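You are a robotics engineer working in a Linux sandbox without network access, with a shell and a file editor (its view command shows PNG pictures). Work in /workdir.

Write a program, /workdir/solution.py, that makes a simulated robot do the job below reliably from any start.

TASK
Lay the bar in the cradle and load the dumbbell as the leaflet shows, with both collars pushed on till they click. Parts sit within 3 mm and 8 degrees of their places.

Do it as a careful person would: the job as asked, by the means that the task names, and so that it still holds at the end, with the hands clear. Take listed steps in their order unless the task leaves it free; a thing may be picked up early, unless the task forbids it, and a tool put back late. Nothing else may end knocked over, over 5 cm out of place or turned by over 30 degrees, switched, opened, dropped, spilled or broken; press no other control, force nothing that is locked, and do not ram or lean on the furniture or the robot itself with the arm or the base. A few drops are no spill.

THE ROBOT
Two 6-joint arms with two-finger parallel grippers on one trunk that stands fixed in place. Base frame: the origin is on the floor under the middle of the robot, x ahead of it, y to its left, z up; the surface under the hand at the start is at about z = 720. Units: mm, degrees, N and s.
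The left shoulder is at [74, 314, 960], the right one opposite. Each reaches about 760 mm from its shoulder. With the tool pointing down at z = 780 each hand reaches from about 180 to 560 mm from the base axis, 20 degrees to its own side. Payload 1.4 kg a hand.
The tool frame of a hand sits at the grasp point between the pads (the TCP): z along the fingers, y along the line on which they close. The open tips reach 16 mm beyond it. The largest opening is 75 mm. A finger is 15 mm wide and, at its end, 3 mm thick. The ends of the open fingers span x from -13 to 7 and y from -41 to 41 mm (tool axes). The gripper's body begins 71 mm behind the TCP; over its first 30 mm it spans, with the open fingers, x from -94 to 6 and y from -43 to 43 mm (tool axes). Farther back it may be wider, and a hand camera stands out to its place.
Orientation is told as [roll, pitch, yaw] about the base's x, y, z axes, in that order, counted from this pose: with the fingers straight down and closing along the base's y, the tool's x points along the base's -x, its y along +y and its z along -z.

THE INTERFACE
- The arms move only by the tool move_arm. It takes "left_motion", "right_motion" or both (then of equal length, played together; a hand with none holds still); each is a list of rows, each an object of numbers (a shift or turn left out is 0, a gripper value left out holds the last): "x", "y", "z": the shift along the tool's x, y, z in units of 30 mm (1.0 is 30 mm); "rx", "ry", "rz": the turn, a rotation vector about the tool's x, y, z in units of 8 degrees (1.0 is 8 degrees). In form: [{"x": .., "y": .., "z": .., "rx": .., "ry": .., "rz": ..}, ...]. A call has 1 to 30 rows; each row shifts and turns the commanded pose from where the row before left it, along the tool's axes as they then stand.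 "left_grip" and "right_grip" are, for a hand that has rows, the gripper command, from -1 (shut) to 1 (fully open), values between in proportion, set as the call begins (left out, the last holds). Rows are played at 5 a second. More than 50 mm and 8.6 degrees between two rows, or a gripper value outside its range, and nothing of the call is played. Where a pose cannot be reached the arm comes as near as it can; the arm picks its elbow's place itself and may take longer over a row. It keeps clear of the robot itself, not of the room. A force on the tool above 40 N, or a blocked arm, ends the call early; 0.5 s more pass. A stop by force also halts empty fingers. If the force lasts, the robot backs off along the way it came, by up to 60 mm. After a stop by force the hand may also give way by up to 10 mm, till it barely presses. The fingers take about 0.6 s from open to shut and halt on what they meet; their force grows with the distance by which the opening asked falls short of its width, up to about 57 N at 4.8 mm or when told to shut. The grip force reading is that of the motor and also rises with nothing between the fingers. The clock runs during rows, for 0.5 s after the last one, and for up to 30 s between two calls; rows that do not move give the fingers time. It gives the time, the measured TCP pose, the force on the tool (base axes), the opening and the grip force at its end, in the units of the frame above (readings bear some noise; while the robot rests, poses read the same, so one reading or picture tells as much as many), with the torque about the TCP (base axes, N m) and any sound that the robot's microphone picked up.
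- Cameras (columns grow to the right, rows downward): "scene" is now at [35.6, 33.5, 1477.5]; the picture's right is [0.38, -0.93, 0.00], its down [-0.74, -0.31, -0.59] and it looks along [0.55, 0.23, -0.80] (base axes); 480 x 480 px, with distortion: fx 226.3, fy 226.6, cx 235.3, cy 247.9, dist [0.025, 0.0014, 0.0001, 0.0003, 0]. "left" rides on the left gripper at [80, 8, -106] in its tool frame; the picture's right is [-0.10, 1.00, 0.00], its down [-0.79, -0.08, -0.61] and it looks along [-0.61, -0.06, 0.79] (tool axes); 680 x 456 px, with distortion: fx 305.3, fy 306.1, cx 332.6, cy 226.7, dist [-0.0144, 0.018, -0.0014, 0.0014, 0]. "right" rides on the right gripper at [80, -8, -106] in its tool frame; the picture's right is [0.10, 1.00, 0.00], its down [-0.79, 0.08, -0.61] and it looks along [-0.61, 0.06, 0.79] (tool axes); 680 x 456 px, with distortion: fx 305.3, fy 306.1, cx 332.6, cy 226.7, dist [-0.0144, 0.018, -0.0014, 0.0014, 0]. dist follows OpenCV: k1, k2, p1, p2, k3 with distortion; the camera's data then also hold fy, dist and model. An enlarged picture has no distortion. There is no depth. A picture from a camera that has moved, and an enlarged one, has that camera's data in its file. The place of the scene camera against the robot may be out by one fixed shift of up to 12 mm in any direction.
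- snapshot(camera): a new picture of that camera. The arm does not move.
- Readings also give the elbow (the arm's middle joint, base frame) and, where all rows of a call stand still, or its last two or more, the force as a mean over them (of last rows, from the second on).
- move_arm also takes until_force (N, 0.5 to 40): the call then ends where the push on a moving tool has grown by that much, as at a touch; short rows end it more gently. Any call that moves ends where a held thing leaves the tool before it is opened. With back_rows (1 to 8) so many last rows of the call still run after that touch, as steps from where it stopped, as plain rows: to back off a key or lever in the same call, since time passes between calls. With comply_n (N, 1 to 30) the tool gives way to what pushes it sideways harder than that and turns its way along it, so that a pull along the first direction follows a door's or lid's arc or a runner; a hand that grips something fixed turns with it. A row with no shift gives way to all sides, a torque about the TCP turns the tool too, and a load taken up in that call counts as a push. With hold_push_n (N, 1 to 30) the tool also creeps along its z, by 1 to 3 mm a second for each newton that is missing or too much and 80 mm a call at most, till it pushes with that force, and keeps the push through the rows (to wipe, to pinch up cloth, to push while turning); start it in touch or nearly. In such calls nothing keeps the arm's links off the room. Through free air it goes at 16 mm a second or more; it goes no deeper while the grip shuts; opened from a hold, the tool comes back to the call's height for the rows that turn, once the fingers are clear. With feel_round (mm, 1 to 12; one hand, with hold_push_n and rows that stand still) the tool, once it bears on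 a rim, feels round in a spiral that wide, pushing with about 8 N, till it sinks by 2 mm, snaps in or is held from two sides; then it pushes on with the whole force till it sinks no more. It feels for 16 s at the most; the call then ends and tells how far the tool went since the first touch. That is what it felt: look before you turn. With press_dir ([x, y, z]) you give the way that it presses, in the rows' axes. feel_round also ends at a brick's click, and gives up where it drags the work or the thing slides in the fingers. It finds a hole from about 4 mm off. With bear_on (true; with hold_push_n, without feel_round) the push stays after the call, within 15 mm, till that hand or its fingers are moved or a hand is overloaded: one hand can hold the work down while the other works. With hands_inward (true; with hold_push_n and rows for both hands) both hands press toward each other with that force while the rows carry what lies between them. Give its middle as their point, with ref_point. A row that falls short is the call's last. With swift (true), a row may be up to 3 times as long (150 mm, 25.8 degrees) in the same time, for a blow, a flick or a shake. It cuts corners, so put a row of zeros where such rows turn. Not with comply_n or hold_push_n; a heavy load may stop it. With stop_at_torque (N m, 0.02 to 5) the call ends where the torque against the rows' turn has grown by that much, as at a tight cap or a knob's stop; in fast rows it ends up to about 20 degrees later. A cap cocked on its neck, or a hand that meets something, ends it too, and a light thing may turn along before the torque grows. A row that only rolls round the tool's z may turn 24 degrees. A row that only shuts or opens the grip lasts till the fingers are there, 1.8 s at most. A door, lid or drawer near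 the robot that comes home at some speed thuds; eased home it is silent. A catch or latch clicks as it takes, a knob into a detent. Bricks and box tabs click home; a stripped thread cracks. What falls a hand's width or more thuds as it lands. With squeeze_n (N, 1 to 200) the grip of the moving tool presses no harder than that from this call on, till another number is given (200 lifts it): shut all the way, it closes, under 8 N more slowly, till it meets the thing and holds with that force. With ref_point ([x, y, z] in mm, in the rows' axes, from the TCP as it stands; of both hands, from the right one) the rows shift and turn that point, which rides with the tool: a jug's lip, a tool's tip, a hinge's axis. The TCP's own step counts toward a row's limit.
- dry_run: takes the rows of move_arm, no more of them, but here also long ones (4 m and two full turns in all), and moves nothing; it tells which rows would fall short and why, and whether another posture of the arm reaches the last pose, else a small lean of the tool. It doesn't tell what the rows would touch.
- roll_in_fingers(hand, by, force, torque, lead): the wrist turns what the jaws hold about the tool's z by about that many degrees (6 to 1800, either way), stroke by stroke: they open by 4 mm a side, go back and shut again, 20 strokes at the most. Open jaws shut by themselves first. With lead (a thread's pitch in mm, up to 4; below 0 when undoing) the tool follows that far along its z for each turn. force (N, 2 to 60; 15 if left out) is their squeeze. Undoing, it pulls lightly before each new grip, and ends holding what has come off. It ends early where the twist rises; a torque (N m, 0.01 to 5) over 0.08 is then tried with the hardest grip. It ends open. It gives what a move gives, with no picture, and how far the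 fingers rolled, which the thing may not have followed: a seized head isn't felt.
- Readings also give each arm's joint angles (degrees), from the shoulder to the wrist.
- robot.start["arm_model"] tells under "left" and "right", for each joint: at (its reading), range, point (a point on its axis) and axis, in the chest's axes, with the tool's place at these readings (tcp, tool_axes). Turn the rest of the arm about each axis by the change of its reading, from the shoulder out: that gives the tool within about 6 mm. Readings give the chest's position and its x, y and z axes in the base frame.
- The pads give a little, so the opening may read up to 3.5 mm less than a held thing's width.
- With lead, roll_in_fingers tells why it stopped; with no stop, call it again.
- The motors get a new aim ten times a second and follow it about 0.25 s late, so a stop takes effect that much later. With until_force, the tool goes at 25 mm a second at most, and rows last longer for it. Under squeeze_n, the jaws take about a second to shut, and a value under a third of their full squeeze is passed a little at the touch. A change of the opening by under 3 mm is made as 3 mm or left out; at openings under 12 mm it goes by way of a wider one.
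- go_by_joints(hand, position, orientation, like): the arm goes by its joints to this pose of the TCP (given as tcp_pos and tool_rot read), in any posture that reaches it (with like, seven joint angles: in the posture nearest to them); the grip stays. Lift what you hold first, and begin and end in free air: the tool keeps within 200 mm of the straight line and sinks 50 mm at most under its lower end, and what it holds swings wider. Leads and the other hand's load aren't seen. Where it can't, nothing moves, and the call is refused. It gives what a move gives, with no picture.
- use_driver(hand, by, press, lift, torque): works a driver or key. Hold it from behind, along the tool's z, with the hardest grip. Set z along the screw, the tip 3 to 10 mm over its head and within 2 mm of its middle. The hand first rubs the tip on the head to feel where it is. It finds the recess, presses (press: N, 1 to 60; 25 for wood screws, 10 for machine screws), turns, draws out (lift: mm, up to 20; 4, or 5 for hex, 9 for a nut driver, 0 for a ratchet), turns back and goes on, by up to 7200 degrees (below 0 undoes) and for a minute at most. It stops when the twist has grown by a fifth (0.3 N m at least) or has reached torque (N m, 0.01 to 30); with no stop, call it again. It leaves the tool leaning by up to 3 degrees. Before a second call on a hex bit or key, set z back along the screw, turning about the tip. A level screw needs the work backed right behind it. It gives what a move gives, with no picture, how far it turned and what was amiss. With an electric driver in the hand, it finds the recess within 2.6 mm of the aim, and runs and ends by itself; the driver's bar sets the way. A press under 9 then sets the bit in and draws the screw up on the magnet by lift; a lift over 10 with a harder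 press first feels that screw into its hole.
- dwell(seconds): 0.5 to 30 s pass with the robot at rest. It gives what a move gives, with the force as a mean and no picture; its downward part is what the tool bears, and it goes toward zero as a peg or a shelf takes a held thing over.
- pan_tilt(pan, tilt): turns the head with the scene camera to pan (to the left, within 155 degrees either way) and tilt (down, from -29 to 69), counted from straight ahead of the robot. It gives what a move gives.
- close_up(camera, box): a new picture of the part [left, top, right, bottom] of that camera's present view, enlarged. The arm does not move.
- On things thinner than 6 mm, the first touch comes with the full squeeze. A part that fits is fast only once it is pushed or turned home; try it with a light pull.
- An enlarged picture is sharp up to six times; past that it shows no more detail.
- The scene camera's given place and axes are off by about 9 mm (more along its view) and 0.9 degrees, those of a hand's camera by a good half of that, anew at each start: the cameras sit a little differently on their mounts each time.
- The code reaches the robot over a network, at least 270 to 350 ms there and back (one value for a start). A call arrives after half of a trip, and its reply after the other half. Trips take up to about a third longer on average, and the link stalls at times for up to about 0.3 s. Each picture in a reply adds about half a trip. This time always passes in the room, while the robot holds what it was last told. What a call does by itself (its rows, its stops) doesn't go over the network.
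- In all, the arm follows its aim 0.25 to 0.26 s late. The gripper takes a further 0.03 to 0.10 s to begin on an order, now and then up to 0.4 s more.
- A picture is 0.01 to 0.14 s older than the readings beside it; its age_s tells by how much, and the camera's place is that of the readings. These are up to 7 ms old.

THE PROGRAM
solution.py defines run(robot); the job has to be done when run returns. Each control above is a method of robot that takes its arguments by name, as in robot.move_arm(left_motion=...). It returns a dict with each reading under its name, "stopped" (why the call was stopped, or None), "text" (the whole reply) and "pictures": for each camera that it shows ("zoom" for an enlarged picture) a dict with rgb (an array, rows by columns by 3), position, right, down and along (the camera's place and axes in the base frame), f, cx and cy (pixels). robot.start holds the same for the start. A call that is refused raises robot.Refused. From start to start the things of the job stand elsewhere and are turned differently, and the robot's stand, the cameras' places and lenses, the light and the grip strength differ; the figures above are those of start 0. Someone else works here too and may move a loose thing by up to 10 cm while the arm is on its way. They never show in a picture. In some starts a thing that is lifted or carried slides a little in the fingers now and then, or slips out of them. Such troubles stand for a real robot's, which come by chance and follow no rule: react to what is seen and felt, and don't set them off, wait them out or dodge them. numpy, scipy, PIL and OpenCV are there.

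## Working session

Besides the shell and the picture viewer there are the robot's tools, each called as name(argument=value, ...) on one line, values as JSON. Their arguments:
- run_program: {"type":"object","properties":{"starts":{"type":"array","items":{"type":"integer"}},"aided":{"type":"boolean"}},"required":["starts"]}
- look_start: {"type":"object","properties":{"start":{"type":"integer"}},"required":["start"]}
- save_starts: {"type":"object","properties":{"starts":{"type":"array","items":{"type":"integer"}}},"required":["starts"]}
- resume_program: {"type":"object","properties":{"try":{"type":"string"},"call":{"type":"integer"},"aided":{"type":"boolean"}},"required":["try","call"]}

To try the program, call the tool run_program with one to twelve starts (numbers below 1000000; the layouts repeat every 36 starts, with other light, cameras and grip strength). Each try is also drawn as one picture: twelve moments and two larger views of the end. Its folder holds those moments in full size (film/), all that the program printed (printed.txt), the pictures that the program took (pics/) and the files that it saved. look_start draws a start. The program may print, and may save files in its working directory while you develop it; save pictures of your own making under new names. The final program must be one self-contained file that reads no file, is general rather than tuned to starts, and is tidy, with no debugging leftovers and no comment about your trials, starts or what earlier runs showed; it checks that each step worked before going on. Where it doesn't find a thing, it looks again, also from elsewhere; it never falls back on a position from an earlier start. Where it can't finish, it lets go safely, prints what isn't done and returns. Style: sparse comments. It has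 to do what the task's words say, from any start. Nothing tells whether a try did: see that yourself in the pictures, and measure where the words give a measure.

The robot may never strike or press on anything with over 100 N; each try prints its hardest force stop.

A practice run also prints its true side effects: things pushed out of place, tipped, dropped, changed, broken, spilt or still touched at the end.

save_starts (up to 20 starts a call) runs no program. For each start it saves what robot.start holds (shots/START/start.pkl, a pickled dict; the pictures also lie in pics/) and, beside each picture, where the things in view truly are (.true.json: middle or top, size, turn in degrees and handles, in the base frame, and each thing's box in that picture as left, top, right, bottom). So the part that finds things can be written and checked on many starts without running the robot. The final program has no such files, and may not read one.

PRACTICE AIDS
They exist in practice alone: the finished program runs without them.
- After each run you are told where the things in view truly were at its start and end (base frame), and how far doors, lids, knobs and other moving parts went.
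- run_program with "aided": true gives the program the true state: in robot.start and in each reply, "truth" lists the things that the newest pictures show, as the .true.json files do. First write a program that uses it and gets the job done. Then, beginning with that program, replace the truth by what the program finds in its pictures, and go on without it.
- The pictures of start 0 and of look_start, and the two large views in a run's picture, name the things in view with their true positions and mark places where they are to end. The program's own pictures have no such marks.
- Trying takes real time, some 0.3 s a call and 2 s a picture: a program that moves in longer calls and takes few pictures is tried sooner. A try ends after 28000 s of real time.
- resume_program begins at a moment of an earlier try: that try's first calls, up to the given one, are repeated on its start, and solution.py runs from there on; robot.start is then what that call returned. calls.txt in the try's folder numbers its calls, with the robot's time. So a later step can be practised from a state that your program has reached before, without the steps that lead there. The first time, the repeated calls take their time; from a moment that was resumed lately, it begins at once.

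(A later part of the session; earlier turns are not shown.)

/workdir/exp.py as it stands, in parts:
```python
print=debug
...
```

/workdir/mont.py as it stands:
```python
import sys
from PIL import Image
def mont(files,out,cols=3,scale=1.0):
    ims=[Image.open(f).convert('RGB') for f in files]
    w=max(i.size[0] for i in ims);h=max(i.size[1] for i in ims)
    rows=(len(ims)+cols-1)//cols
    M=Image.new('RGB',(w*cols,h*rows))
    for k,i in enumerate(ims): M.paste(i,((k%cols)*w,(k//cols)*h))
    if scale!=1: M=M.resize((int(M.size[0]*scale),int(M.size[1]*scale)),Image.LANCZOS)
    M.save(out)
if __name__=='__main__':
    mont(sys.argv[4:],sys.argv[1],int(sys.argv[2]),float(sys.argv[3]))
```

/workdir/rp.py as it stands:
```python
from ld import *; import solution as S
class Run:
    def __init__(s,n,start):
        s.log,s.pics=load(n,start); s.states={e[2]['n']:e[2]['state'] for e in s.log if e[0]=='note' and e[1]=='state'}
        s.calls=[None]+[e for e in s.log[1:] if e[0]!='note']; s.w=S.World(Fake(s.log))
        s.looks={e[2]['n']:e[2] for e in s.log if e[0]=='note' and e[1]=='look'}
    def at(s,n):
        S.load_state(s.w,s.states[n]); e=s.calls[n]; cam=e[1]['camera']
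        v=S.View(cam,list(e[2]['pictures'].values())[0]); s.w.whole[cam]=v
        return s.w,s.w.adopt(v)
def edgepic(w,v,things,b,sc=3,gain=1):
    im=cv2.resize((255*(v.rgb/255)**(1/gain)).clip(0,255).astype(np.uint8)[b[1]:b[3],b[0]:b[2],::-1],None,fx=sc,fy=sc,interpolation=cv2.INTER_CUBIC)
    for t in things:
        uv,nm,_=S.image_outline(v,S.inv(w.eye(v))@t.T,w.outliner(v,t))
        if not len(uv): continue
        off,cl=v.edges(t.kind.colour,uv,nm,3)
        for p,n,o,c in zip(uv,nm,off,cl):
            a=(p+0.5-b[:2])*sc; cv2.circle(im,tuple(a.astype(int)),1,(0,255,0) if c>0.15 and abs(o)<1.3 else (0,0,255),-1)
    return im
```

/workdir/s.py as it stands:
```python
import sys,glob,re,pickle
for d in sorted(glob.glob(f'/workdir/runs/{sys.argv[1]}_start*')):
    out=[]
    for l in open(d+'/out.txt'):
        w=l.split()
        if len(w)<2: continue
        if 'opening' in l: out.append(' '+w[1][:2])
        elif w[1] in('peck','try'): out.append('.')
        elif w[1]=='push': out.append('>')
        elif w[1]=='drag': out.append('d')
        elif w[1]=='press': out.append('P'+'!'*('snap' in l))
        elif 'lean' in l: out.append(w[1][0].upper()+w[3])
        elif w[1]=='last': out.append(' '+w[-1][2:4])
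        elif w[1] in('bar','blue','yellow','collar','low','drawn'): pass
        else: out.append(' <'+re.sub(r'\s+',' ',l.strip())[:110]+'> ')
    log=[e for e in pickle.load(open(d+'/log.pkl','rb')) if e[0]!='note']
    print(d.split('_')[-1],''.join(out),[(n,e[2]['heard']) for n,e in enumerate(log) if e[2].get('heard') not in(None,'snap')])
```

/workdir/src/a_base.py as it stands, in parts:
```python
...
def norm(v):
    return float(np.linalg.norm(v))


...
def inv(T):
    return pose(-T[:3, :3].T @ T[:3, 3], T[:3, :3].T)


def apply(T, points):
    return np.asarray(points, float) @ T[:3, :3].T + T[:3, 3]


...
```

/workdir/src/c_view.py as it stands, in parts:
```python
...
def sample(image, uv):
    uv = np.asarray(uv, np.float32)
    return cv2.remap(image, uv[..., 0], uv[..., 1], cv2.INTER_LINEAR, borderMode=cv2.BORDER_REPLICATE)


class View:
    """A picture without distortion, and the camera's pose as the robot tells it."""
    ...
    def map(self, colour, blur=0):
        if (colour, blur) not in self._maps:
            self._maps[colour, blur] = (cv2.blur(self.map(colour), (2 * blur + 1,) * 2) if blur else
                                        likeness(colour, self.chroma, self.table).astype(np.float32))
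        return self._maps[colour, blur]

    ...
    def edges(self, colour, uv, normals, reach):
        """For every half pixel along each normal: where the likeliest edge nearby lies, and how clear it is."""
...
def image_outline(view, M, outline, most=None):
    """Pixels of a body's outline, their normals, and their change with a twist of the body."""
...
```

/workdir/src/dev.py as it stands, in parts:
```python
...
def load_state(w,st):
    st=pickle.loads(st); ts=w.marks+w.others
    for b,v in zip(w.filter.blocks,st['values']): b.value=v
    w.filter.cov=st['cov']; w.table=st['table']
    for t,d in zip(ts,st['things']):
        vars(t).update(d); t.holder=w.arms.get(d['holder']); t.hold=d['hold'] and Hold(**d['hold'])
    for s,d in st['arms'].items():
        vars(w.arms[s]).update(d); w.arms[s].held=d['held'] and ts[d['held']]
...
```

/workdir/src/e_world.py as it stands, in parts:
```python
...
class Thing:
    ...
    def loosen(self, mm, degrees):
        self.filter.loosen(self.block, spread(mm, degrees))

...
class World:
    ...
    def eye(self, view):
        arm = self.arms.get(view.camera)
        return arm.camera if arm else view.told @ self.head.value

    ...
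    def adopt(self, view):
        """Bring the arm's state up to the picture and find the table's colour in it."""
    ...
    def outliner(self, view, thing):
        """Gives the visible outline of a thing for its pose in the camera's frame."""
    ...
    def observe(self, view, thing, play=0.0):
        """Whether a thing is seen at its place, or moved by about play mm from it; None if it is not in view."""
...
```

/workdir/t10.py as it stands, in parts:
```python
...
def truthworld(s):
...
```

run_program(starts=[73,74,76,78,79,81,84,85,87,88,90,91], aided=true)

```text
start 73: the program ran to its end; ended at 581 s after 234 calls; force stops 0; side effects: none; picture: runs/033_start73/film.png
truly, at the start (base frame, mm): dumbbell bar middle [558.0, 248.0, 741.0], turned -173.0 degrees; blue weight plate middle [496.0, 405.0, 778.0], turned 13.0 degrees; yellow weight plate middle [440.0, -9.0, 767.0], turned 155.0 degrees; blue weight plate middle [510.0, 347.0, 778.0], turned 13.0 degrees; yellow weight plate middle [415.0, -63.0, 767.0], turned 155.0 degrees; red collar middle [484.0, 464.0, 752.0], turned 13.0 degrees; red collar middle [385.0, -116.0, 752.0], turned -25.0 degrees; plate rest middle [412.0, -62.0, 732.0], turned -115.0 degrees; orange wound rope middle [501.0, -300.0, 736.0], turned -92.0 degrees; plate rest middle [501.0, 406.0, 735.0], turned -77.0 degrees; bar rest middle [400.0, 140.0, 737.0], turned -90.0 degrees; white rope tray middle [424.0, -445.0, 745.0], turned -90.0 degrees
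truly, at the end (base frame, mm): dumbbell bar middle [569.0, 140.0, 788.0], turned 90.0 degrees; blue weight plate middle [569.0, 213.0, 787.0], turned 0.0 degrees; yellow weight plate middle [569.0, 225.0, 787.0], turned 0.0 degrees; blue weight plate middle [569.0, 67.0, 787.0], turned 0.0 degrees; yellow weight plate middle [569.0, 54.0, 787.0], turned 0.0 degrees; red collar middle [569.0, 243.0, 788.0], turned 0.0 degrees; red collar middle [569.0, 37.0, 788.0], turned 0.0 degrees; blue wound rope middle [385.0, -656.0, 736.0], turned -2.0 degrees; white rope tray middle [424.0, -445.0, 745.0], turned -90.0 degrees

start 74: the program ran to its end; ended at 592 s after 231 calls; force stops 0; side effects: none; picture: runs/033_start74/film.png
truly, at the start (base frame, mm): dumbbell bar middle [564.0, 184.0, 746.0], turned 171.0 degrees; blue weight plate middle [481.0, 387.0, 778.0], turned -4.0 degrees; yellow weight plate middle [494.0, 19.0, 767.0], turned 165.0 degrees; blue weight plate middle [476.0, 327.0, 778.0], turned -4.0 degrees; yellow weight plate middle [479.0, -39.0, 767.0], turned 165.0 degrees; red collar middle [487.0, 447.0, 752.0], turned -4.0 degrees; red collar middle [459.0, -95.0, 752.0], turned -15.0 degrees; plate rest middle [476.0, -38.0, 732.0], turned -105.0 degrees; bar rest middle [449.0, 190.0, 737.0], turned -90.0 degrees; orange wound rope middle [552.0, -250.0, 736.0], turned -92.0 degrees; plate rest middle [485.0, 387.0, 735.0], turned -94.0 degrees; white rope tray middle [475.0, -395.0, 745.0], turned -90.0 degrees
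truly, at the end (base frame, mm): dumbbell bar middle [619.0, 191.0, 788.0], turned 90.0 degrees; blue weight plate middle [619.0, 264.0, 787.0], turned 0.0 degrees; yellow weight plate middle [619.0, 276.0, 787.0], turned 0.0 degrees; blue weight plate middle [619.0, 118.0, 787.0], turned 0.0 degrees; yellow weight plate middle [619.0, 105.0, 787.0], turned 0.0 degrees; red collar middle [619.0, 294.0, 788.0], turned 0.0 degrees; red collar middle [619.0, 88.0, 788.0], turned 0.0 degrees; blue wound rope middle [435.0, -606.0, 736.0], turned -2.0 degrees; white rope tray middle [475.0, -395.0, 745.0], turned -90.0 degrees; plate rest middle [485.0, 387.0, 735.0], turned -94.0 degrees

start 76: the program ran to its end; ended at 507 s after 198 calls; force stops 0; side effects: none; picture: runs/033_start76/film.png
truly, at the start (base frame, mm): dumbbell bar middle [534.0, 206.0, 741.0], turned 103.0 degrees; blue weight plate middle [460.0, 435.0, 778.0], turned 8.0 degrees; yellow weight plate middle [520.0, 7.0, 767.0], turned -168.0 degrees; blue weight plate middle [468.0, 376.0, 778.0], turned 8.0 degrees; yellow weight plate middle [532.0, -51.0, 767.0], turned -168.0 degrees; red collar middle [453.0, 495.0, 752.0], turned 8.0 degrees; red collar middle [539.0, -111.0, 752.0], turned 12.0 degrees; plate rest middle [529.0, -52.0, 732.0], turned -78.0 degrees; plate rest middle [464.0, 436.0, 735.0], turned -82.0 degrees; orange wound rope middle [552.0, -250.0, 736.0], turned -92.0 degrees; white rope tray middle [475.0, -395.0, 745.0], turned -90.0 degrees; bar rest middle [449.0, 190.0, 737.0], turned -90.0 degrees
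truly, at the end (base frame, mm): dumbbell bar middle [619.0, 190.0, 788.0], turned 90.0 degrees; blue weight plate middle [619.0, 263.0, 787.0], turned 0.0 degrees; yellow weight plate middle [619.0, 275.0, 787.0], turned 0.0 degrees; blue weight plate middle [619.0, 117.0, 787.0], turned 0.0 degrees; yellow weight plate middle [619.0, 104.0, 787.0], turned -180.0 degrees; red collar middle [453.0, 495.0, 752.0], turned 8.0 degrees; red collar middle [539.0, -114.0, 752.0], turned 12.0 degrees; blue wound rope middle [435.0, -606.0, 736.0], turned -2.0 degrees; plate rest middle [464.0, 436.0, 735.0], turned -82.0 degrees; white rope tray middle [475.0, -395.0, 745.0], turned -90.0 degrees; green wound rope middle [433.0, -797.0, 736.0], turned 177.0 degrees

start 78: the program ran to its end; ended at 626 s after 248 calls; force stops 0; side effects: none; picture: runs/033_start78/film.png
truly, at the start (base frame, mm): dumbbell bar middle [439.0, 139.0, 749.0], turned 8.0 degrees; blue weight plate middle [452.0, 327.0, 778.0], turned -29.0 degrees; yellow weight plate middle [440.0, -62.0, 767.0], turned -177.0 degrees; blue weight plate middle [423.0, 274.0, 778.0], turned -29.0 degrees; yellow weight plate middle [443.0, -122.0, 767.0], turned -177.0 degrees; red collar middle [483.0, 378.0, 752.0], turned -29.0 degrees; red collar middle [441.0, -182.0, 752.0], turned 3.0 degrees; white rope tray middle [375.0, -445.0, 745.0], turned -90.0 degrees; blue wound rope middle [335.0, -656.0, 736.0], turned -2.0 degrees; plate rest middle [456.0, 325.0, 735.0], turned -119.0 degrees; orange wound rope middle [452.0, -300.0, 736.0], turned -92.0 degrees; white rope tray middle [570.0, -445.0, 745.0], turned -90.0 degrees; bar rest middle [349.0, 140.0, 737.0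], turned -90.0 degrees; green wound rope middle [333.0, -847.0, 736.0], turned 177.0 degrees
truly, at the end (base frame, mm): dumbbell bar middle [519.0, 141.0, 788.0], turned -90.0 degrees; blue weight plate middle [519.0, 214.0, 787.0], turned 0.0 degrees; yellow weight plate middle [519.0, 226.0, 787.0], turned -180.0 degrees; blue weight plate middle [519.0, 68.0, 787.0], turned 0.0 degrees; yellow weight plate middle [519.0, 55.0, 787.0], turned -180.0 degrees; red collar middle [519.0, 244.0, 788.0], turned 0.0 degrees; red collar middle [519.0, 38.0, 788.0], turned 0.0 degrees; blue wound rope middle [335.0, -656.0, 736.0], turned -2.0 degrees; white rope tray middle [375.0, -445.0, 745.0], turned -90.0 degrees; green wound rope middle [333.0, -847.0, 736.0], turned 177.0 degrees; plate rest middle [456.0, 324.0, 735.0], turned -119.0 degrees

start 79: the program ran to its end; ended at 590 s after 230 calls; force stops 0; side effects: none; picture: runs/033_start79/film.png
truly, at the start (base frame, mm): dumbbell bar middle [416.0, 212.0, 741.0], turned -142.0 degrees; blue weight plate middle [290.0, 409.0, 778.0], turned -7.0 degrees; yellow weight plate middle [290.0, -84.0, 767.0], turned -141.0 degrees; blue weight plate middle [282.0, 349.0, 778.0], turned -7.0 degrees; yellow weight plate middle [328.0, -130.0, 767.0], turned -141.0 degrees; red collar middle [299.0, 468.0, 752.0], turned -7.0 degrees; red collar middle [361.0, -180.0, 752.0], turned 39.0 degrees; plate rest middle [294.0, 408.0, 735.0], turned -97.0 degrees; plate rest middle [325.0, -132.0, 732.0], turned -51.0 degrees; orange wound rope middle [401.0, -300.0, 736.0], turned -92.0 degrees; white rope tray middle [324.0, -445.0, 745.0], turned -90.0 degrees; white rope tray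 middle [520.0, -445.0, 745.0], turned -90.0 degrees; bar rest middle [300.0, 140.0, 737.0], turned -90.0 degrees
truly, at the end (base frame, mm): dumbbell bar middle [469.0, 140.0, 788.0], turned 90.0 degrees; blue weight plate middle [470.0, 213.0, 787.0], turned 0.0 degrees; yellow weight plate middle [469.0, 225.0, 787.0], turned 0.0 degrees; blue weight plate middle [469.0, 66.0, 787.0], turned 0.0 degrees; yellow weight plate middle [469.0, 54.0, 787.0], turned 0.0 degrees; red collar middle [470.0, 242.0, 788.0], turned 0.0 degrees; red collar middle [469.0, 37.0, 788.0], turned 0.0 degrees; blue wound rope middle [285.0, -656.0, 736.0], turned -2.0 degrees; plate rest middle [293.0, 409.0, 735.0], turned -97.0 degrees; white rope tray middle [324.0, -445.0, 745.0], turned -90.0 degrees; green wound rope middle [282.0, -847.0, 736.0], turned 177.0 degrees; orange wound rope middle [401.0, -300.0, 736.0], turned -92.0 degrees

start 81: the program ran to its end; ended at 575 s after 228 calls; force stops 0; side effects: none; picture: runs/033_start81/film.png
truly, at the start (base frame, mm): dumbbell bar middle [434.0, 139.0, 745.0], turned -43.0 degrees; blue weight plate middle [418.0, 362.0, 778.0], turned -8.0 degrees; yellow weight plate middle [423.0, -33.0, 767.0], turned 174.0 degrees; blue weight plate middle [409.0, 302.0, 778.0], turned -8.0 degrees; yellow weight plate middle [416.0, -92.0, 767.0], turned 174.0 degrees; red collar middle [428.0, 421.0, 752.0], turned -8.0 degrees; red collar middle [404.0, -151.0, 752.0], turned -6.0 degrees; plate rest middle [413.0, -92.0, 732.0], turned -96.0 degrees; plate rest middle [422.0, 361.0, 735.0], turned -99.0 degrees; orange wound rope middle [451.0, -350.0, 736.0], turned -92.0 degrees; bar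 rest middle [350.0, 90.0, 737.0], turned -90.0 degrees; white rope tray middle [374.0, -495.0, 745.0], turned -90.0 degrees
truly, at the end (base frame, mm): dumbbell bar middle [519.0, 90.0, 788.0], turned -90.0 degrees; blue weight plate middle [519.0, 163.0, 787.0], turned 0.0 degrees; yellow weight plate middle [519.0, 176.0, 787.0], turned 0.0 degrees; blue weight plate middle [519.0, 17.0, 787.0], turned 0.0 degrees; yellow weight plate middle [519.0, 5.0, 787.0], turned 0.0 degrees; red collar middle [519.0, 193.0, 788.0], turned 0.0 degrees; red collar middle [519.0, -12.0, 788.0], turned 0.0 degrees; white rope tray middle [374.0, -495.0, 745.0], turned -90.0 degrees; blue wound rope middle [335.0, -706.0, 736.0], turned -2.0 degrees; plate rest middle [422.0, 361.0, 735.0], turned -99.0 degrees; orange wound rope middle [451.0, -350.0, 736.0], turned -92.0 degrees

start 84: the program ran to its end; ended at 361 s after 150 calls; force stops 0; side effects: db small0 on the floor; picture: runs/033_start84/film.png
truly, at the start (base frame, mm): dumbbell bar middle [452.0, 124.0, 746.0], turned -7.0 degrees; blue weight plate middle [429.0, 381.0, 778.0], turned -36.0 degrees; yellow weight plate middle [506.0, -25.0, 767.0], turned 149.0 degrees; blue weight plate middle [394.0, 333.0, 778.0], turned -36.0 degrees; yellow weight plate middle [475.0, -77.0, 767.0], turned 149.0 degrees; red collar middle [466.0, 429.0, 752.0], turned -36.0 degrees; red collar middle [439.0, -125.0, 752.0], turned -31.0 degrees; bar rest middle [387.0, 138.0, 737.0], turned -89.0 degrees; white rope tray middle [424.0, -445.0, 745.0], turned -90.0 degrees; blue wound rope middle [385.0, -656.0, 736.0], turned -2.0 degrees; plate rest middle [472.0, -75.0, 732.0],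 turned -121.0 degrees; plate rest middle [433.0, 379.0, 735.0], turned -126.0 degrees; orange wound rope middle [501.0, -300.0, 736.0], turned -92.0 degrees
truly, at the end (base frame, mm): dumbbell bar middle [569.0, 139.0, 788.0], turned -90.0 degrees; blue weight plate middle [569.0, 212.0, 787.0], turned 0.0 degrees; blue weight plate middle [569.0, 66.0, 787.0], turned 0.0 degrees; yellow weight plate middle [569.0, 54.0, 787.0], turned 0.0 degrees; red collar middle [467.0, 430.0, 752.0], turned -36.0 degrees; red collar middle [439.0, -125.0, 752.0], turned -31.0 degrees; blue wound rope middle [385.0, -656.0, 736.0], turned -2.0 degrees; white rope tray middle [424.0, -445.0, 745.0], turned -90.0 degrees; plate rest middle [433.0, 380.0, 735.0], turned -126.0 degrees; green wound rope middle [382.0, -847.0, 736.0], turned 177.0 degrees

start 85: the program ran to its end; ended at 593 s after 236 calls; force stops 0; side effects: none; picture: runs/033_start85/film.png
truly, at the start (base frame, mm): dumbbell bar middle [471.0, 226.0, 741.0], turned -87.0 degrees; blue weight plate middle [524.0, 428.0, 778.0], turned 7.0 degrees; yellow weight plate middle [522.0, 41.0, 767.0], turned 165.0 degrees; blue weight plate middle [531.0, 368.0, 778.0], turned 7.0 degrees; yellow weight plate middle [506.0, -17.0, 767.0], turned 165.0 degrees; red collar middle [519.0, 488.0, 752.0], turned 7.0 degrees; red collar middle [485.0, -73.0, 752.0], turned -15.0 degrees; bar rest middle [400.0, 190.0, 737.0], turned -90.0 degrees; orange wound rope middle [501.0, -250.0, 736.0], turned -92.0 degrees; plate rest middle [503.0, -16.0, 732.0], turned -105.0 degrees; plate rest middle [528.0, 428.0, 735.0], turned -83.0 degrees; white rope tray middle [424.0, -395.0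, 745.0], turned -90.0 degrees
truly, at the end (base frame, mm): dumbbell bar middle [569.0, 190.0, 788.0], turned -90.0 degrees; blue weight plate middle [569.0, 263.0, 787.0], turned 0.0 degrees; yellow weight plate middle [569.0, 276.0, 787.0], turned -180.0 degrees; blue weight plate middle [569.0, 117.0, 787.0], turned 0.0 degrees; yellow weight plate middle [569.0, 105.0, 787.0], turned 0.0 degrees; red collar middle [569.0, 293.0, 788.0], turned 0.0 degrees; red collar middle [569.0, 87.0, 788.0], turned 0.0 degrees; blue wound rope middle [385.0, -606.0, 736.0], turned -2.0 degrees; white rope tray middle [424.0, -395.0, 745.0], turned -90.0 degrees; green wound rope middle [382.0, -797.0, 736.0], turned 177.0 degrees

start 87: the program ran to its end; ended at 538 s after 217 calls; force stops 0; side effects: none; picture: runs/033_start87/film.png
truly, at the start (base frame, mm): dumbbell bar middle [522.0, 325.0, 741.0], turned -172.0 degrees; blue weight plate middle [472.0, 477.0, 778.0], turned 0.0 degrees; yellow weight plate middle [459.0, -11.0, 767.0], turned 146.0 degrees; blue weight plate middle [472.0, 417.0, 778.0], turned 0.0 degrees; yellow weight plate middle [425.0, -60.0, 767.0], turned 146.0 degrees; red collar middle [475.0, 537.0, 752.0], turned 0.0 degrees; red collar middle [387.0, -107.0, 752.0], turned -34.0 degrees; white rope tray middle [425.0, -395.0, 745.0], turned -90.0 degrees; blue wound rope middle [385.0, -606.0, 736.0], turned -2.0 degrees; orange wound rope middle [502.0, -250.0, 736.0], turned -92.0 degrees; plate rest middle [477.0, 477.0, 735.0], turned -90.0 degrees; white rope tray middle [620.0, -395.0, 745.0], turned -90.0 degrees; green wound rope middle [383.0, -797.0, 736.0], turned 177.0 degrees; bar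 rest middle [399.0, 190.0, 737.0], turned -90.0 degrees
truly, at the end (base frame, mm): dumbbell bar middle [569.0, 190.0, 788.0], turned 90.0 degrees; blue weight plate middle [569.0, 263.0, 787.0], turned 0.0 degrees; yellow weight plate middle [569.0, 276.0, 787.0], turned 0.0 degrees; blue weight plate middle [569.0, 117.0, 787.0], turned 0.0 degrees; yellow weight plate middle [569.0, 105.0, 787.0], turned 0.0 degrees; red collar middle [569.0, 293.0, 788.0], turned 0.0 degrees; red collar middle [569.0, 87.0, 788.0], turned 0.0 degrees; blue wound rope middle [385.0, -606.0, 736.0], turned -2.0 degrees; white rope tray middle [425.0, -395.0, 745.0], turned -90.0 degrees; plate rest middle [475.0, 477.0, 735.0], turned -90.0 degrees; green wound rope middle [383.0, -797.0, 736.0], turned 177.0 degrees

start 88: the program ran to its end; ended at 287 s after 110 calls; force stops 0; side effects: none; picture: runs/033_start88/film.png
truly, at the start (base frame, mm): dumbbell bar middle [363.0, 115.0, 741.0], turned -97.0 degrees; blue weight plate middle [387.0, 376.0, 778.0], turned 1.0 degrees; yellow weight plate middle [424.0, -75.0, 767.0], turned 169.0 degrees; blue weight plate middle [387.0, 316.0, 778.0], turned 1.0 degrees; yellow weight plate middle [413.0, -134.0, 767.0], turned 169.0 degrees; red collar middle [388.0, 436.0, 752.0], turned 1.0 degrees; red collar middle [396.0, -192.0, 752.0], turned -11.0 degrees; plate rest middle [410.0, -134.0, 732.0], turned -101.0 degrees; plate rest middle [391.0, 376.0, 735.0], turned -90.0 degrees; orange wound rope middle [402.0, -350.0, 736.0], turned -92.0 degrees; bar rest middle [299.0, 90.0, 737.0], turned -90.0 degrees; white rope tray middle [325.0, -495.0, 745.0], turned -90.0 degrees
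truly, at the end (base frame, mm): dumbbell bar middle [469.0, 90.0, 788.0], turned -90.0 degrees; blue weight plate middle [386.0, 376.0, 778.0], turned 1.0 degrees; yellow weight plate middle [424.0, -75.0, 767.0], turned 169.0 degrees; blue weight plate middle [386.0, 316.0, 778.0], turned -180.0 degrees; yellow weight plate middle [413.0, -134.0, 767.0], turned 169.0 degrees; red collar middle [388.0, 436.0, 752.0], turned 0.0 degrees; red collar middle [396.0, -192.0, 752.0], turned -11.0 degrees; white rope tray middle [325.0, -495.0, 745.0], turned -90.0 degrees; blue wound rope middle [285.0, -706.0, 736.0], turned -2.0 degrees; plate rest middle [390.0, 376.0, 735.0], turned -90.0 degrees; orange wound rope middle [402.0, -350.0, 736.0], turned -92.0 degrees

start 90: the program ran to its end; ended at 585 s after 230 calls; force stops 0; side effects: none; picture: runs/033_start90/film.png
truly, at the start (base frame, mm): dumbbell bar middle [405.0, -33.0, 741.0], turned -32.0 degrees; blue weight plate middle [449.0, 276.0, 778.0], turned 21.0 degrees; yellow weight plate middle [330.0, -156.0, 767.0], turned 172.0 degrees; blue weight plate middle [470.0, 220.0, 778.0], turned 21.0 degrees; yellow weight plate middle [322.0, -215.0, 767.0], turned 172.0 degrees; red collar middle [429.0, 333.0, 752.0], turned 21.0 degrees; red collar middle [308.0, -274.0, 752.0], turned -8.0 degrees; orange wound rope middle [401.0, -400.0, 736.0], turned -92.0 degrees; plate rest middle [453.0, 277.0, 735.0], turned -69.0 degrees; plate rest middle [319.0, -214.0, 732.0], turned -98.0 degrees; white rope tray middle [324.0, -545.0, 745.0], turned -90.0 degrees; white rope tray middle [520.0, -545.0, 745.0], turned -90.0 degrees; bar rest middle [300.0, 40.0, 737.0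], turned -90.0 degrees
truly, at the end (base frame, mm): dumbbell bar middle [469.0, 40.0, 788.0], turned -90.0 degrees; blue weight plate middle [469.0, 113.0, 787.0], turned 0.0 degrees; yellow weight plate middle [469.0, 125.0, 787.0], turned -180.0 degrees; blue weight plate middle [469.0, -33.0, 787.0], turned 0.0 degrees; yellow weight plate middle [469.0, -46.0, 787.0], turned 0.0 degrees; red collar middle [469.0, 142.0, 788.0], turned 0.0 degrees; red collar middle [469.0, -63.0, 788.0], turned 0.0 degrees; white rope tray middle [324.0, -545.0, 745.0], turned -90.0 degrees; blue wound rope middle [285.0, -756.0, 736.0], turned -2.0 degrees; orange wound rope middle [401.0, -400.0, 736.0], turned -92.0 degrees; white rope tray middle [520.0, -545.0, 745.0], turned -90.0 degrees

start 91: the program ran to its end; ended at 696 s after 263 calls; force stops 0; side effects: none; picture: runs/033_start91/film.png
truly, at the start (base frame, mm): dumbbell bar middle [338.0, 64.0, 741.0], turned 45.0 degrees; blue weight plate middle [332.0, 338.0, 778.0], turned -25.0 degrees; yellow weight plate middle [355.0, -79.0, 767.0], turned -160.0 degrees; blue weight plate middle [306.0, 284.0, 778.0], turned -25.0 degrees; yellow weight plate middle [375.0, -136.0, 767.0], turned -160.0 degrees; red collar middle [359.0, 392.0, 752.0], turned -25.0 degrees; red collar middle [390.0, -194.0, 752.0], turned 20.0 degrees; plate rest middle [372.0, -137.0, 732.0], turned -70.0 degrees; plate rest middle [335.0, 337.0, 735.0], turned -115.0 degrees; orange wound rope middle [402.0, -300.0, 736.0], turned -92.0 degrees; bar rest middle [299.0, 140.0, 737.0], turned -90.0 degrees; white rope tray middle [325.0, -445.0, 745.0], turned -90.0 degrees
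truly, at the end (base frame, mm): dumbbell bar middle [469.0, 139.0, 788.0], turned 90.0 degrees; blue weight plate middle [469.0, 212.0, 787.0], turned 0.0 degrees; yellow weight plate middle [469.0, 225.0, 787.0], turned 0.0 degrees; blue weight plate middle [469.0, 66.0, 787.0], turned 0.0 degrees; yellow weight plate middle [470.0, 54.0, 787.0], turned 0.0 degrees; red collar middle [469.0, 242.0, 788.0], turned 0.0 degrees; red collar middle [469.0, 37.0, 788.0], turned 0.0 degrees; blue wound rope middle [285.0, -656.0, 736.0], turned -2.0 degrees; white rope tray middle [325.0, -445.0, 745.0], turned -90.0 degrees; plate rest middle [335.0, 337.0, 735.0], turned -115.0 degrees; green wound rope middle [283.0, -847.0, 736.0], turned 177.0 degrees; orange wound rope middle [402.0, -300.0, 736.0], turned -92.0 degrees
```

```bash
cd /workdir && python3 s.py 033
```

```text
start73  baL25. blL40.> blL25.> yeL25.>P yeL45.>P coL50.>P! coL25.>>>P! 83 98 96 97 00 0 98 90 []
start74  baL31. blL40.> blL30.> yeL35..>P yeL45.>P coL30.>P! coL50..>P! 84 97 96 97 95 00 96 86 []
start76  baL35.. blL40..> blL30.> yeL35.>P yeL45.>P <171 TROUBLE 'the right arm cannot reach [543. 197. 880.]')>  <175 TROUBLE 'the right arm cannot reach [543. 197. 880.]')>  <179 TROUBLE 'the right arm cannot reach [543. 197. 880.]')>  <183 TROUBLE 'the right arm cannot reach [543. 197. 880.]')>  <187 TROUBLE 'the right arm cannot reach [543. 197. 880.]')>  <191 TROUBLE 'the right arm cannot reach [544. 197. 880.]')>  <193 The job cannot be finished: the right arm cannot reach [544. 197. 880.].>  81 97 89 00 78 89 <198 Not done: a collar is not seen in its place.>  <198 Not done: a collar is not seen in its place.>  <198 Not done: fewer than two collars were heard to click.>  []
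start78  baL25. blL35..> blL25.> yeL25.>P ye <132 TROUBLE 'the left arm stopped in row 7 (left hand): the held thing left the tool; the commanded pose is no>  <138 spot yellow plate True [ -86.3 -258.8 -20.2] [-0.06 1. -0.01] True>  yeL40.>P coL25.>P! coR24.>P! 81 95 97 0 92 83 98 87 []
start79  baL25. blL30.> blL25.> yeL25.>P yeR35.>P coR25..>P! coL25..>P! 85 98 94 00 99 99 98 88 []
start81  baL25. blL40..> blL25.> yeL25.>P yeL45.>P coR25.>P! coL25.>P! 84 97 78 0 97 99 00 88 []
start84  baL30. blL40.> blL25.> yeL25 <94 TROUBLE 'the left arm stopped in row 13 (left hand): the held thing left the tool; the commanded pose is no>  <100 spot yellow plate False [ 0.3 -22.2 140.3] [ 0.27 0.96 -0.01] False>  yeL40..>P <141 located yellow plate [-205.5 -595.3 -21.5] [-0.6 0.8 0. ] True>  <141 TROUBLE 'the left arm cannot reach [ 297. -416. 889.]')>  <142 TROUBLE 'the left arm cannot reach [ 297. -416. 889.]')>  <143 TROUBLE 'the left arm cannot reach [ 297. -416. 889.]')>  <144 TROUBLE 'the left arm cannot reach [ 297. -416. 889.]')>  <145 TROUBLE 'the left arm cannot reach [ 297. -416. 889.]')>  <146 TROUBLE 'the left arm cannot reach [ 297. -416. 889.]')>  <147 The job cannot be finished: the left arm cannot reach [ 297. -416. 889.].>  83 99 90 97 92 <150 Not done: a yellow plate is not seen in its place.>  <150 Not done: a collar is not seen in its place.>  <150 Not done: a collar is not seen in its place.>  <150 Not done: fewer than two collars were heard to click.>  [(95, 'thud, thud')]
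start85  baL25. yedddd <53 room 9.479367136555453>  blL35.> blL25.> yeL25.>P yeL40.>P coL40.>P! <204 spot collar True [-48.8 295.4 -35.3] [-0.11 0.99 0. ] True>  coL25.>P! 91 94 94 94 97 98 00 88 []
start87  baL25. blL35.> blL25.> yeL25.>P yeL35.>P coL40..>P! coL25.>P! 89 96 88 96 93 97 96 84 []
start88  baL25 <23 TROUBLE 'the left arm stopped in row 7 (left hand): the held thing left the tool; the commanded pose is now>  <29 spot bar False [-73.2 19.8 81.1] [-0.1 -0.99 -0.02] False>  <33 located bar [-82.6 18.9 -42.2] [-0.13 -0.99 0.01] False>  baL25. blL35 <79 TROUBLE 'the blue plate is not seen in the hand')> L35 <83 TROUBLE 'the blue plate is not seen in the hand')> L35 <87 TROUBLE 'the blue plate is not seen in the hand')> L35 <91 TROUBLE 'the blue plate is not seen in the hand')> L35 <95 TROUBLE 'the blue plate is not seen in the hand')> L35 <99 TROUBLE 'the blue plate is not seen in the hand')>  <101 The job cannot be finished: the blue plate is not seen in the hand.>  86 86 <110 Not done: a blue plate is not seen in its place.>  <110 Not done: a blue plate is not seen in its place.>  <110 Not done: a yellow plate is not seen in its place.>  <110 Not done: a yellow plate is not seen in its place.>  <110 Not done: a collar is not seen in its place.>  <110 Not done: a collar is not seen in its place.>  <110 Not done: fewer than two collars were heard to click.>  [(23, 'thud')]
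start90  baL25. blL40.> blL25.> yeL25.>P yeR25.>P coL25.>P! coR25..>P! 90 0 89 97 0 0 0 92 []
start91  baL20. blL25.> blL25....>> yeL25.>P yeL25.>P coL25.>>>P! coR25.>P! 82 95 98 98 0 0 0 85 []
```

```bash
cd /workdir && python3 show.py 033 84 84 100 flF; python3 show.py 033 88 18 23 flF; python3 show.py 033 88 70 84 flF; python3 mont.py tmp/m.png 2 1 runs/033_start84/ov_092.jpg runs/033_start88/ov_077.jpg runs/033_start88/ov_079.jpg runs/033_start88/ov_029.jpg; ls runs/033_start84/ov_09* runs/033_start88/ov_07*
```

```text
84 l 11 to [460.  -4. 870.] err [-1.6 -2.4 -1.7] [ 0.4  0.3 -0.1  0.   0.1  0.3] F [-7.  6. -1.] 75.0
85 LOOK cra84 blu100 yel99 yel98 col98 bar97 | 
86 l 2 to [471. -10. 843.] err [1.1 0.7 0.5] [-0.2  0.  -0.1  0.  -0.1 -0.2] F [-8.  6.  1.] 75.0
87 LOOK cra79 blu89 yel99 yel93 col95 bar97 | 
88 l 6 to [478. -14. 825.] err [ 0.5 -0.8  0. ] [ 0.  -0.   0.1 -0.3 -0.1 -0.1] F [-9.  5.  1.] 24.8
89 l 6 to [489. -21. 797.] err [-0.7  0.2 -0.3] [ 0.  -0.1  0.2 -0.1 -0.1  0. ] F [-8.  5.  1.] 24.8
90 LOOK cra75 blu84 yel100 yel99 col98 bar96 | yel[ -64. -165.  -21.] e[ 0.1 -0.1 -0.6]
92 l 8 to [488. -20. 841.] err [ 0.3 -0.   0.1] [-0.1 -0.   0.  -0.1 -0.2  0.1] F [-1.  1. -7.] 10.8
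93 LOOK cra86 blu93 yel100 yel85 col97 bar95 | yel[ -65. -165.   21.] e[ 0.4  0.5 -0.7]
94 STOP stopped in row 13 (left hand): the held thing left the tool; the commanded pose is now the measured one
94 l 22 to [548. 268. 879.] err [  -0.5 -150.1   76.6] [ 17.2   3.1 -21.9  16.    0.2   1.3] F [-1.  0. -0.] 0.0
95 ['heard: thud, thud']
96 l 1 to [548. 118. 957.] err [-0.   1.1  0.3] [-0.1 -0.  -0.1  0.2 -0.  -0. ] F [-7.  2. -4.] 0.0
98 l 9 to [ 525.  126. 1001.] err [ 1.5 -0.2  1. ] [-0.1  0.4 -0.9  0.4 -0.1 -0. ] F [ 2. -1. -2.] 17.0
99 l 10 to [492. 127. 880.] err [-0.6  2.4  0.2] [-0.2 -0.2  0.2  0.1  0.1 -0.1] F [0. 0. 3.] 74.8
100 LOOK cra85 blu95 blu99 yel100 yel64 bar93 | bar[-1.  0.  0.] e[-0.5  0.1 -0.9]
18 LOOK cra75 bar80 | bar[-107.   25.  -47.] e[ 0.2 -0.5 -0.1]
19 l 9 to [367. 119. 745.] err [-0.2 -0.1  0.3] [-0.  -0.2  0.3 -0.2 -0.2 -0.1] F [-1. -0.  3.] 42.0
21 l 8 to [367. 119. 790.] err [-0.8  1.8 -1.9] [-0.2  0.4 -0.1  0.4 -0.1 -0.3] F [-1.  0. -9.] 27.5
22 LOOK cra79 bar82 | bar[-108.   26.   -5.] e[ 0.2  0.3 -0.2]
23 STOP stopped in row 7 (left hand): the held thing left the tool; the commanded pose is now the measured one
23 ['heard: thud']
23 l 10 to [472.  94. 841.] err [-72.   20.1  30.7] [ 0.3 -7.5  0.1 22.2 -8.9 -2.9] F [-1.  1.  0.] 0.0
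70 l 2 to [389. 318. 867.] err [ 0.3 -0.4 -0.2] [ 0.1 -0.1  0.2 -0.3 -0.  -0.1] F [-1. -1.  2.] 74.5
71 LOOK cra86 blu84 blu90 col97 bar58 | 
72 l 5 to [390. 318. 848.] err [ 0.4 -1.1 -0.7] [ 0.1  0.1 -0.  -0.1 -0.2 -0.1] F [ 0. -0.  2.] 28.2
73 l 6 to [390. 318. 818.] err [ 1.  -0.1  0.4] [ 0.   0.  -0.2  0.  -0.  -0.1] F [0. 0. 2.] 28.2
74 LOOK cra94 blu74 blu82 col99 bar64 | blu[-83. 226. -10.] e[-0.3  1.  -0.1]
76 l 8 to [390. 318. 862.] err [-2.3 -0.2 -0.7] [-0.   0.   0.2  0.2 -0.1  0.1] F [ 0. -1. -8.] 13.9
77 LOOK cra81 blu67 blu84 col96 bar62 | blu[-85. 226.  33.] e[-0.5  0.9  1. ]
78 l 23 to [449. -42. 893.] err [-1.6 -2.3 -1.1] [ 0.4  0.2 -0.  -0.1  0.1 -0.1] F [ 0. -1. -2.] 13.9
79 LOOK cra83 blu33 yel96 yel100 bar60 | blu[  -3. -134.   67.] e[ 1.  -0.   4.2]
81 l 1 to [447. -43. 891.] err [-0.2 -0.1 -1.3] [ 0.   0.   0.3 -0.3  0.1  0. ] F [ 1. -2. -2.] 13.9
82 l 1 to [449. -42. 893.] err [0.1 0.1 0.8] [-0.   0.1 -0.4  0.4  0.   0.1] F [-0.  1. -9.] 13.9
83 LOOK cra76 blu41 yel98 yel97 bar59 | blu[  -3. -134.   68.] e[1.2 0.3 3.9]
runs/033_start84/ov_090.jpg
runs/033_start84/ov_093.jpg
runs/033_start88/ov_071.jpg
runs/033_start88/ov_074.jpg
runs/033_start88/ov_077.jpg
runs/033_start88/ov_079.jpgTraceback (most recent call last):
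  File "/workdir/mont.py", line 12, in <module>
    mont(sys.argv[4:],sys.argv[1],int(sys.argv[2]),float(sys.argv[3]))
    ~~~~^^^^^^^^^^^^^^^^^^^^^^^^^^^^^^^^^^^^^^^^^^^^^^^^^^^^^^^^^^^^^^
  File "/workdir/mont.py", line 4, in mont
    ims=[Image.open(f).convert('RGB') for f in files]
         ~~~~~~~~~~^^^
    fp = builtins.open(filename, "rb")
FileNotFoundError: [Errno 2] No such file or directory: 'runs/033_start84/ov_092.jpg'
```

```bash
cd /workdir && python3 mont.py tmp/m.png 2 1 runs/033_start84/ov_093.jpg runs/033_start88/ov_077.jpg runs/033_start88/ov_079.jpg runs/033_start88/ov_029.jpg
```

```text
(no output)
```

View /workdir/tmp/m.png

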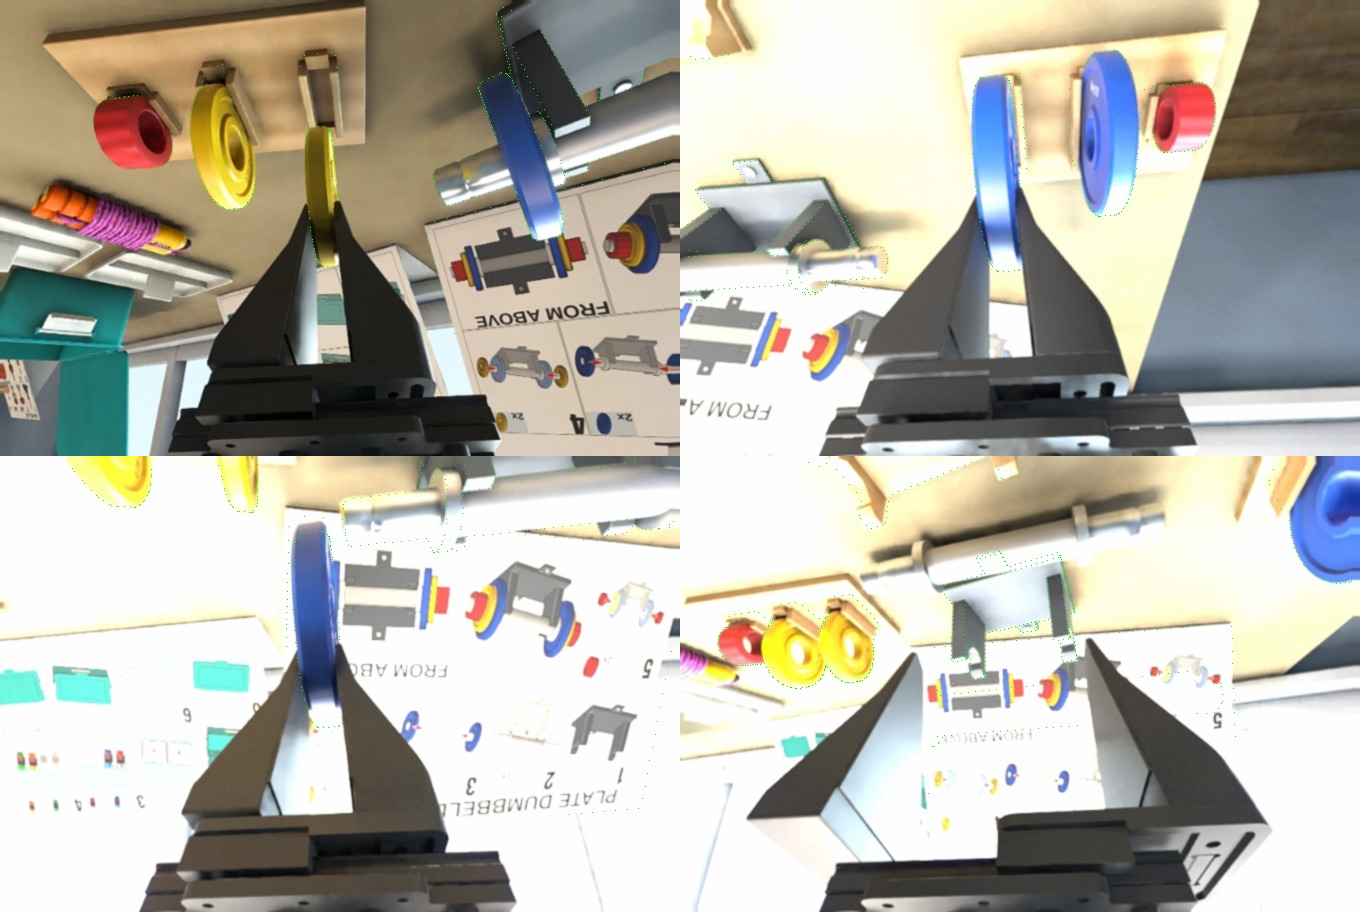

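```bash
cd /workdir && cat t20.py; python3 - <<'E'
from rp import *
r=Run(33,88); w,v=r.at(79); t=w.arms['left'].held
print(v.table)
uv,nm,_=S.image_outline(v,S.inv(w.eye(v))@t.T,w.outliner(v,t))
off,cl=v.edges('blue',uv,nm,3)
for i in np.argsort(np.arctan2(nm[:,1],nm[:,0]))[::14]:
    ts=np.arange(-5,6); p=S.sample(v.rgb,(uv[i]+nm[i]*ts[:,None])[None])[0]
    print(uv[i].round(),nm[i].round(1),off[i,6].round(1),cl[i,6].round(2),p[:,0].round().astype(int))
E
```

```text
from replay import *
ims=[]
def hook(k,w,v,t):
    if k in map(int,sys.argv[3:]):
        uv,nm,_=S.image_outline(v,S.inv(w.eye(v))@t.T,w.outliner(v,t)); c=uv.mean(0).astype(int); b=np.r_[c-[35,90],c+[35,90]]; sc=5
        im=cv2.resize((255*(v.rgb/255)**.7).clip(0,255).astype(np.uint8)[b[1]:b[3],b[0]:b[2],::-1],None,fx=sc,fy=sc,interpolation=cv2.INTER_CUBIC)
        for p in uv: cv2.circle(im,tuple(((p+.5-b[:2])*sc).astype(int)),1,(0,0,255),-1)
        ims.append(im)
replay(int(sys.argv[1]),int(sys.argv[2]),int(sys.argv[3])-8,int(sys.argv[-1]),True,hook)
cv2.imwrite('tmp/m.png',np.hstack(ims))
[-0.    0.    5.56]
[291. 123.] [-1. -0.] 0.1 0.5 [ 73  80  97 112 128 173 226 250 255 255 255]
[294.  88.] [-1.  -0.2] -0.4 0.23 [ 99  98  97 100 116 145 166 194 232 250 255]
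[306.  77.] [-0.1 -1. ] 1.2 0.04 [112 115 118 120 123 128 134 140 146 153 162]
[329.  82.] [ 1.  -0.2] -0.6 0.13 [101 143 196 216 225 246 253 255 255 255 255]
[332.  99.] [ 1.  -0.1] -1.1 0.13 [188 172 135 140 199 243 254 255 255 255 255]
[335. 130.] [ 1.  -0.1] -2.6 0.03 [161 165 144 112  98 101 103 101 114 167 228]
[337. 159.] [ 1.  -0.1] -0.2 0.62 [ 78  78  78  88 128 193 242 254 254 242 200]
[325. 271.] [0.1 1. ] -2.8 0.0 [254 254 252 250 249 248 248 249 248 248 248]
[312. 266.] [-0.8  0.6] -0.6 0.78 [254 254 255 254 251 245 242 232 212 182 158]
[304. 244.] [-1.   0.2] -1.9 0.94 [67 43 39 55 72 81 84 85 86 87 88]
[297. 202.] [-1.   0.1] -0.4 0.67 [ 55  71  81  86  88  86  87  90  94 113 167]
[292. 141.] [-1.  0.] -0.4 0.65 [ 66  78  95 106 130 195 242 253 254 254 255]
```

```bash
cd /workdir && cat > t25.py <<'E'
import sys; from rp import *; from t10 import truthworld
def job(a):
    n,s,gain,step=a; r=Run(n,s); out=[]; C=truthworld(s%36).cradle.centre+[-0.7,0,68]; table={}
    for k in sorted(r.looks)[::step]:
        w=r.w; S.load_state(w,r.states[k]); e=r.calls[k]; cam=e[1]['camera']; p=e[2]['pictures'][cam]; w.table=table
        v=w.adopt(S.View(cam,dict(p,rgb=(p['rgb']*float(gain)).clip(0,255).astype(np.uint8)))); a=w.arms[cam]
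        t=a.held or min((t for t in w.marks[1:-1] if t.known),key=lambda t:S.norm(t.centre-S.apply(a.T,[0,0,60])))
        tr=[np.array(x['centre'])-C for x in r.looks[k]['truth'] if t.name.split()[0] in x['name'] and 'rope' not in x['name'] and 'rest' not in x['name']]
        est=lambda:S.apply(S.inv(w.cradle.T),t.centre)-68*S.EZ
        if not tr: continue
        c=min(tr,key=lambda c:S.norm(c-est()))
        if S.norm(c-est())>12: continue
        t.loosen(.3,[.4,0,.4]); okc=w.observe(v,w.cradle); ok=w.observe(v,t,5) or w.observe(v,t,12); m=t.merit
        okb=w.observe(v,w.bar) if t is not w.bar else ok
        out.append((s,k,t.name[:3],ok,m,okc,okb,S.norm(est()-c),(v.rgb.min(2)>245).mean(),v.rgb.mean()))
    return out
if __name__=='__main__':
    import multiprocessing as mp
    A=[tuple(map(eval,a.split(':'))) for a in sys.argv[1:]]
    for a,o in zip(A,mp.Pool(2).map(job,A,1)):
        print(a,len(o),'sat %.2f mean %.0f'%(np.mean([x[8] for x in o]),np.mean([x[9] for x in o])),'cradleF',sum(x[5] is False for x in o),'barF',sum(x[6] is False for x in o),'err %.2f'%np.mean([x[7] for x in o]),
          'lost',[(x[1],x[2],int(100*(x[4] or 0))) for x in o if not x[3]],'big',[(x[1],x[2],round(x[7],1)) for x in o if x[7]>3 and x[3]])
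E
export OMP_NUM_THREADS=1 OPENBLAS_NUM_THREADS=1; time python3 t25.py 33:88:1:1 33:73:1:3 33:73:2:3 33:73:0.45:3 33:79:1:3 33:79:2:3 33:90:1:3 33:90:2.2:3
python3 - <<'E'
from ld import *
for d in sorted(glob.glob('runs/03[3]*')+glob.glob('runs/02[78]*')):
    print(d[5:],*[ (c[0],int(np.mean([cv2.imread(f).mean() for f in glob.glob(d+f'/pics/*{c}.png')[:6]]))) for c in ('left','right','zoom')],end='; ')
E
```

```text
(33, 88, 1, 1) 24 sat 0.31 mean 190 cradleF 0 barF 9 err 1.80 lost [(79, 'blu', 33), (83, 'blu', 35), (87, 'blu', 36), (91, 'blu', 40), (95, 'blu', 30), (99, 'blu', 36)] big []
(33, 73, 1, 3) 24 sat 0.00 mean 110 cradleF 0 barF 0 err 1.40 lost [] big [(159, 'col', 3.0)]
(33, 73, 2, 3) 24 sat 0.23 mean 183 cradleF 0 barF 1 err 1.62 lost [] big [(159, 'col', 3.0), (230, 'yel', 4.9)]
(33, 73, 0.45, 3) 24 sat 0.00 mean 49 cradleF 2 barF 0 err 1.35 lost [] big []
(33, 79, 1, 3) 24 sat 0.01 mean 116 cradleF 0 barF 1 err 1.39 lost [] big [(46, 'blu', 3.2)]
(33, 79, 2, 3) 24 sat 0.32 mean 193 cradleF 0 barF 4 err 1.86 lost [(96, 'yel', 64), (138, 'yel', 62)] big [(46, 'blu', 3.4), (226, 'yel', 11.6)]
(33, 90, 1, 3) 23 sat 0.00 mean 119 cradleF 0 barF 0 err 1.37 lost [] big [(134, 'yel', 3.2)]
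(33, 90, 2.2, 3) 23 sat 0.41 mean 202 cradleF 0 barF 5 err 1.64 lost [(21, 'bar', 61), (74, 'blu', 56), (91, 'yel', 57), (134, 'yel', 38)] big [(219, 'yel', 5.3)]
027_start10 ('l', 113) ('r', 113) ('z', 117); 027_start17 ('l', 93) ('r', 116) ('z', 112); 027_start29 ('l', 103) ('r', 100) ('z', 94); 027_start34 ('l', 112) ('r', 117) ('z', 111); 028_start0 ('l', 110) ('r', 98) ('z', 100); 028_start11 ('l', 139) ('r', 140) ('z', 126); 028_start14 ('l', 121) ('r', 118) ('z', 117); 028_start23 ('l', 117) ('r', 98) ('z', 90); 028_start24 ('l', 138) ('r', 108) ('z', 117); 028_start3 ('l', 106) ('r', 102) ('z', 100); 028_start35 ('l', 108) ('r', 93) ('z', 117); 028_start8 ('l', 98) ('r', 95) ('z', 94); 033_start73 ('l', 118) ('r', 114) ('z', 134); 033_start74 ('l', 117) ('r', 107) ('z', 112); 033_start76 ('l', 119) ('r', 113) ('z', 110); 033_start78 ('l', 114) ('r', 98) ('z', 105); 033_start79 ('l', 119) ('r', 108) ('z', 136); 033_start81 ('l', 77) ('r', 131) ('z', 115); 033_start84 ('l', 130) ('r', 114) ('z', 127); 033_start85 ('l', 127) ('r', 129) ('z', 146); 033_start87 ('l', 106) ('r', 96) ('z', 123); 033_start88 ('l', 195) ('r', 87) ('z', 102); 033_start90 ('l', 116) ('r', 113) ('z', 128); 033_start91 ('l', 112) ('r', 108) ('z', 118); 
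real	0m25.386s
user	0m47.546s
sys	0m0.746s
```

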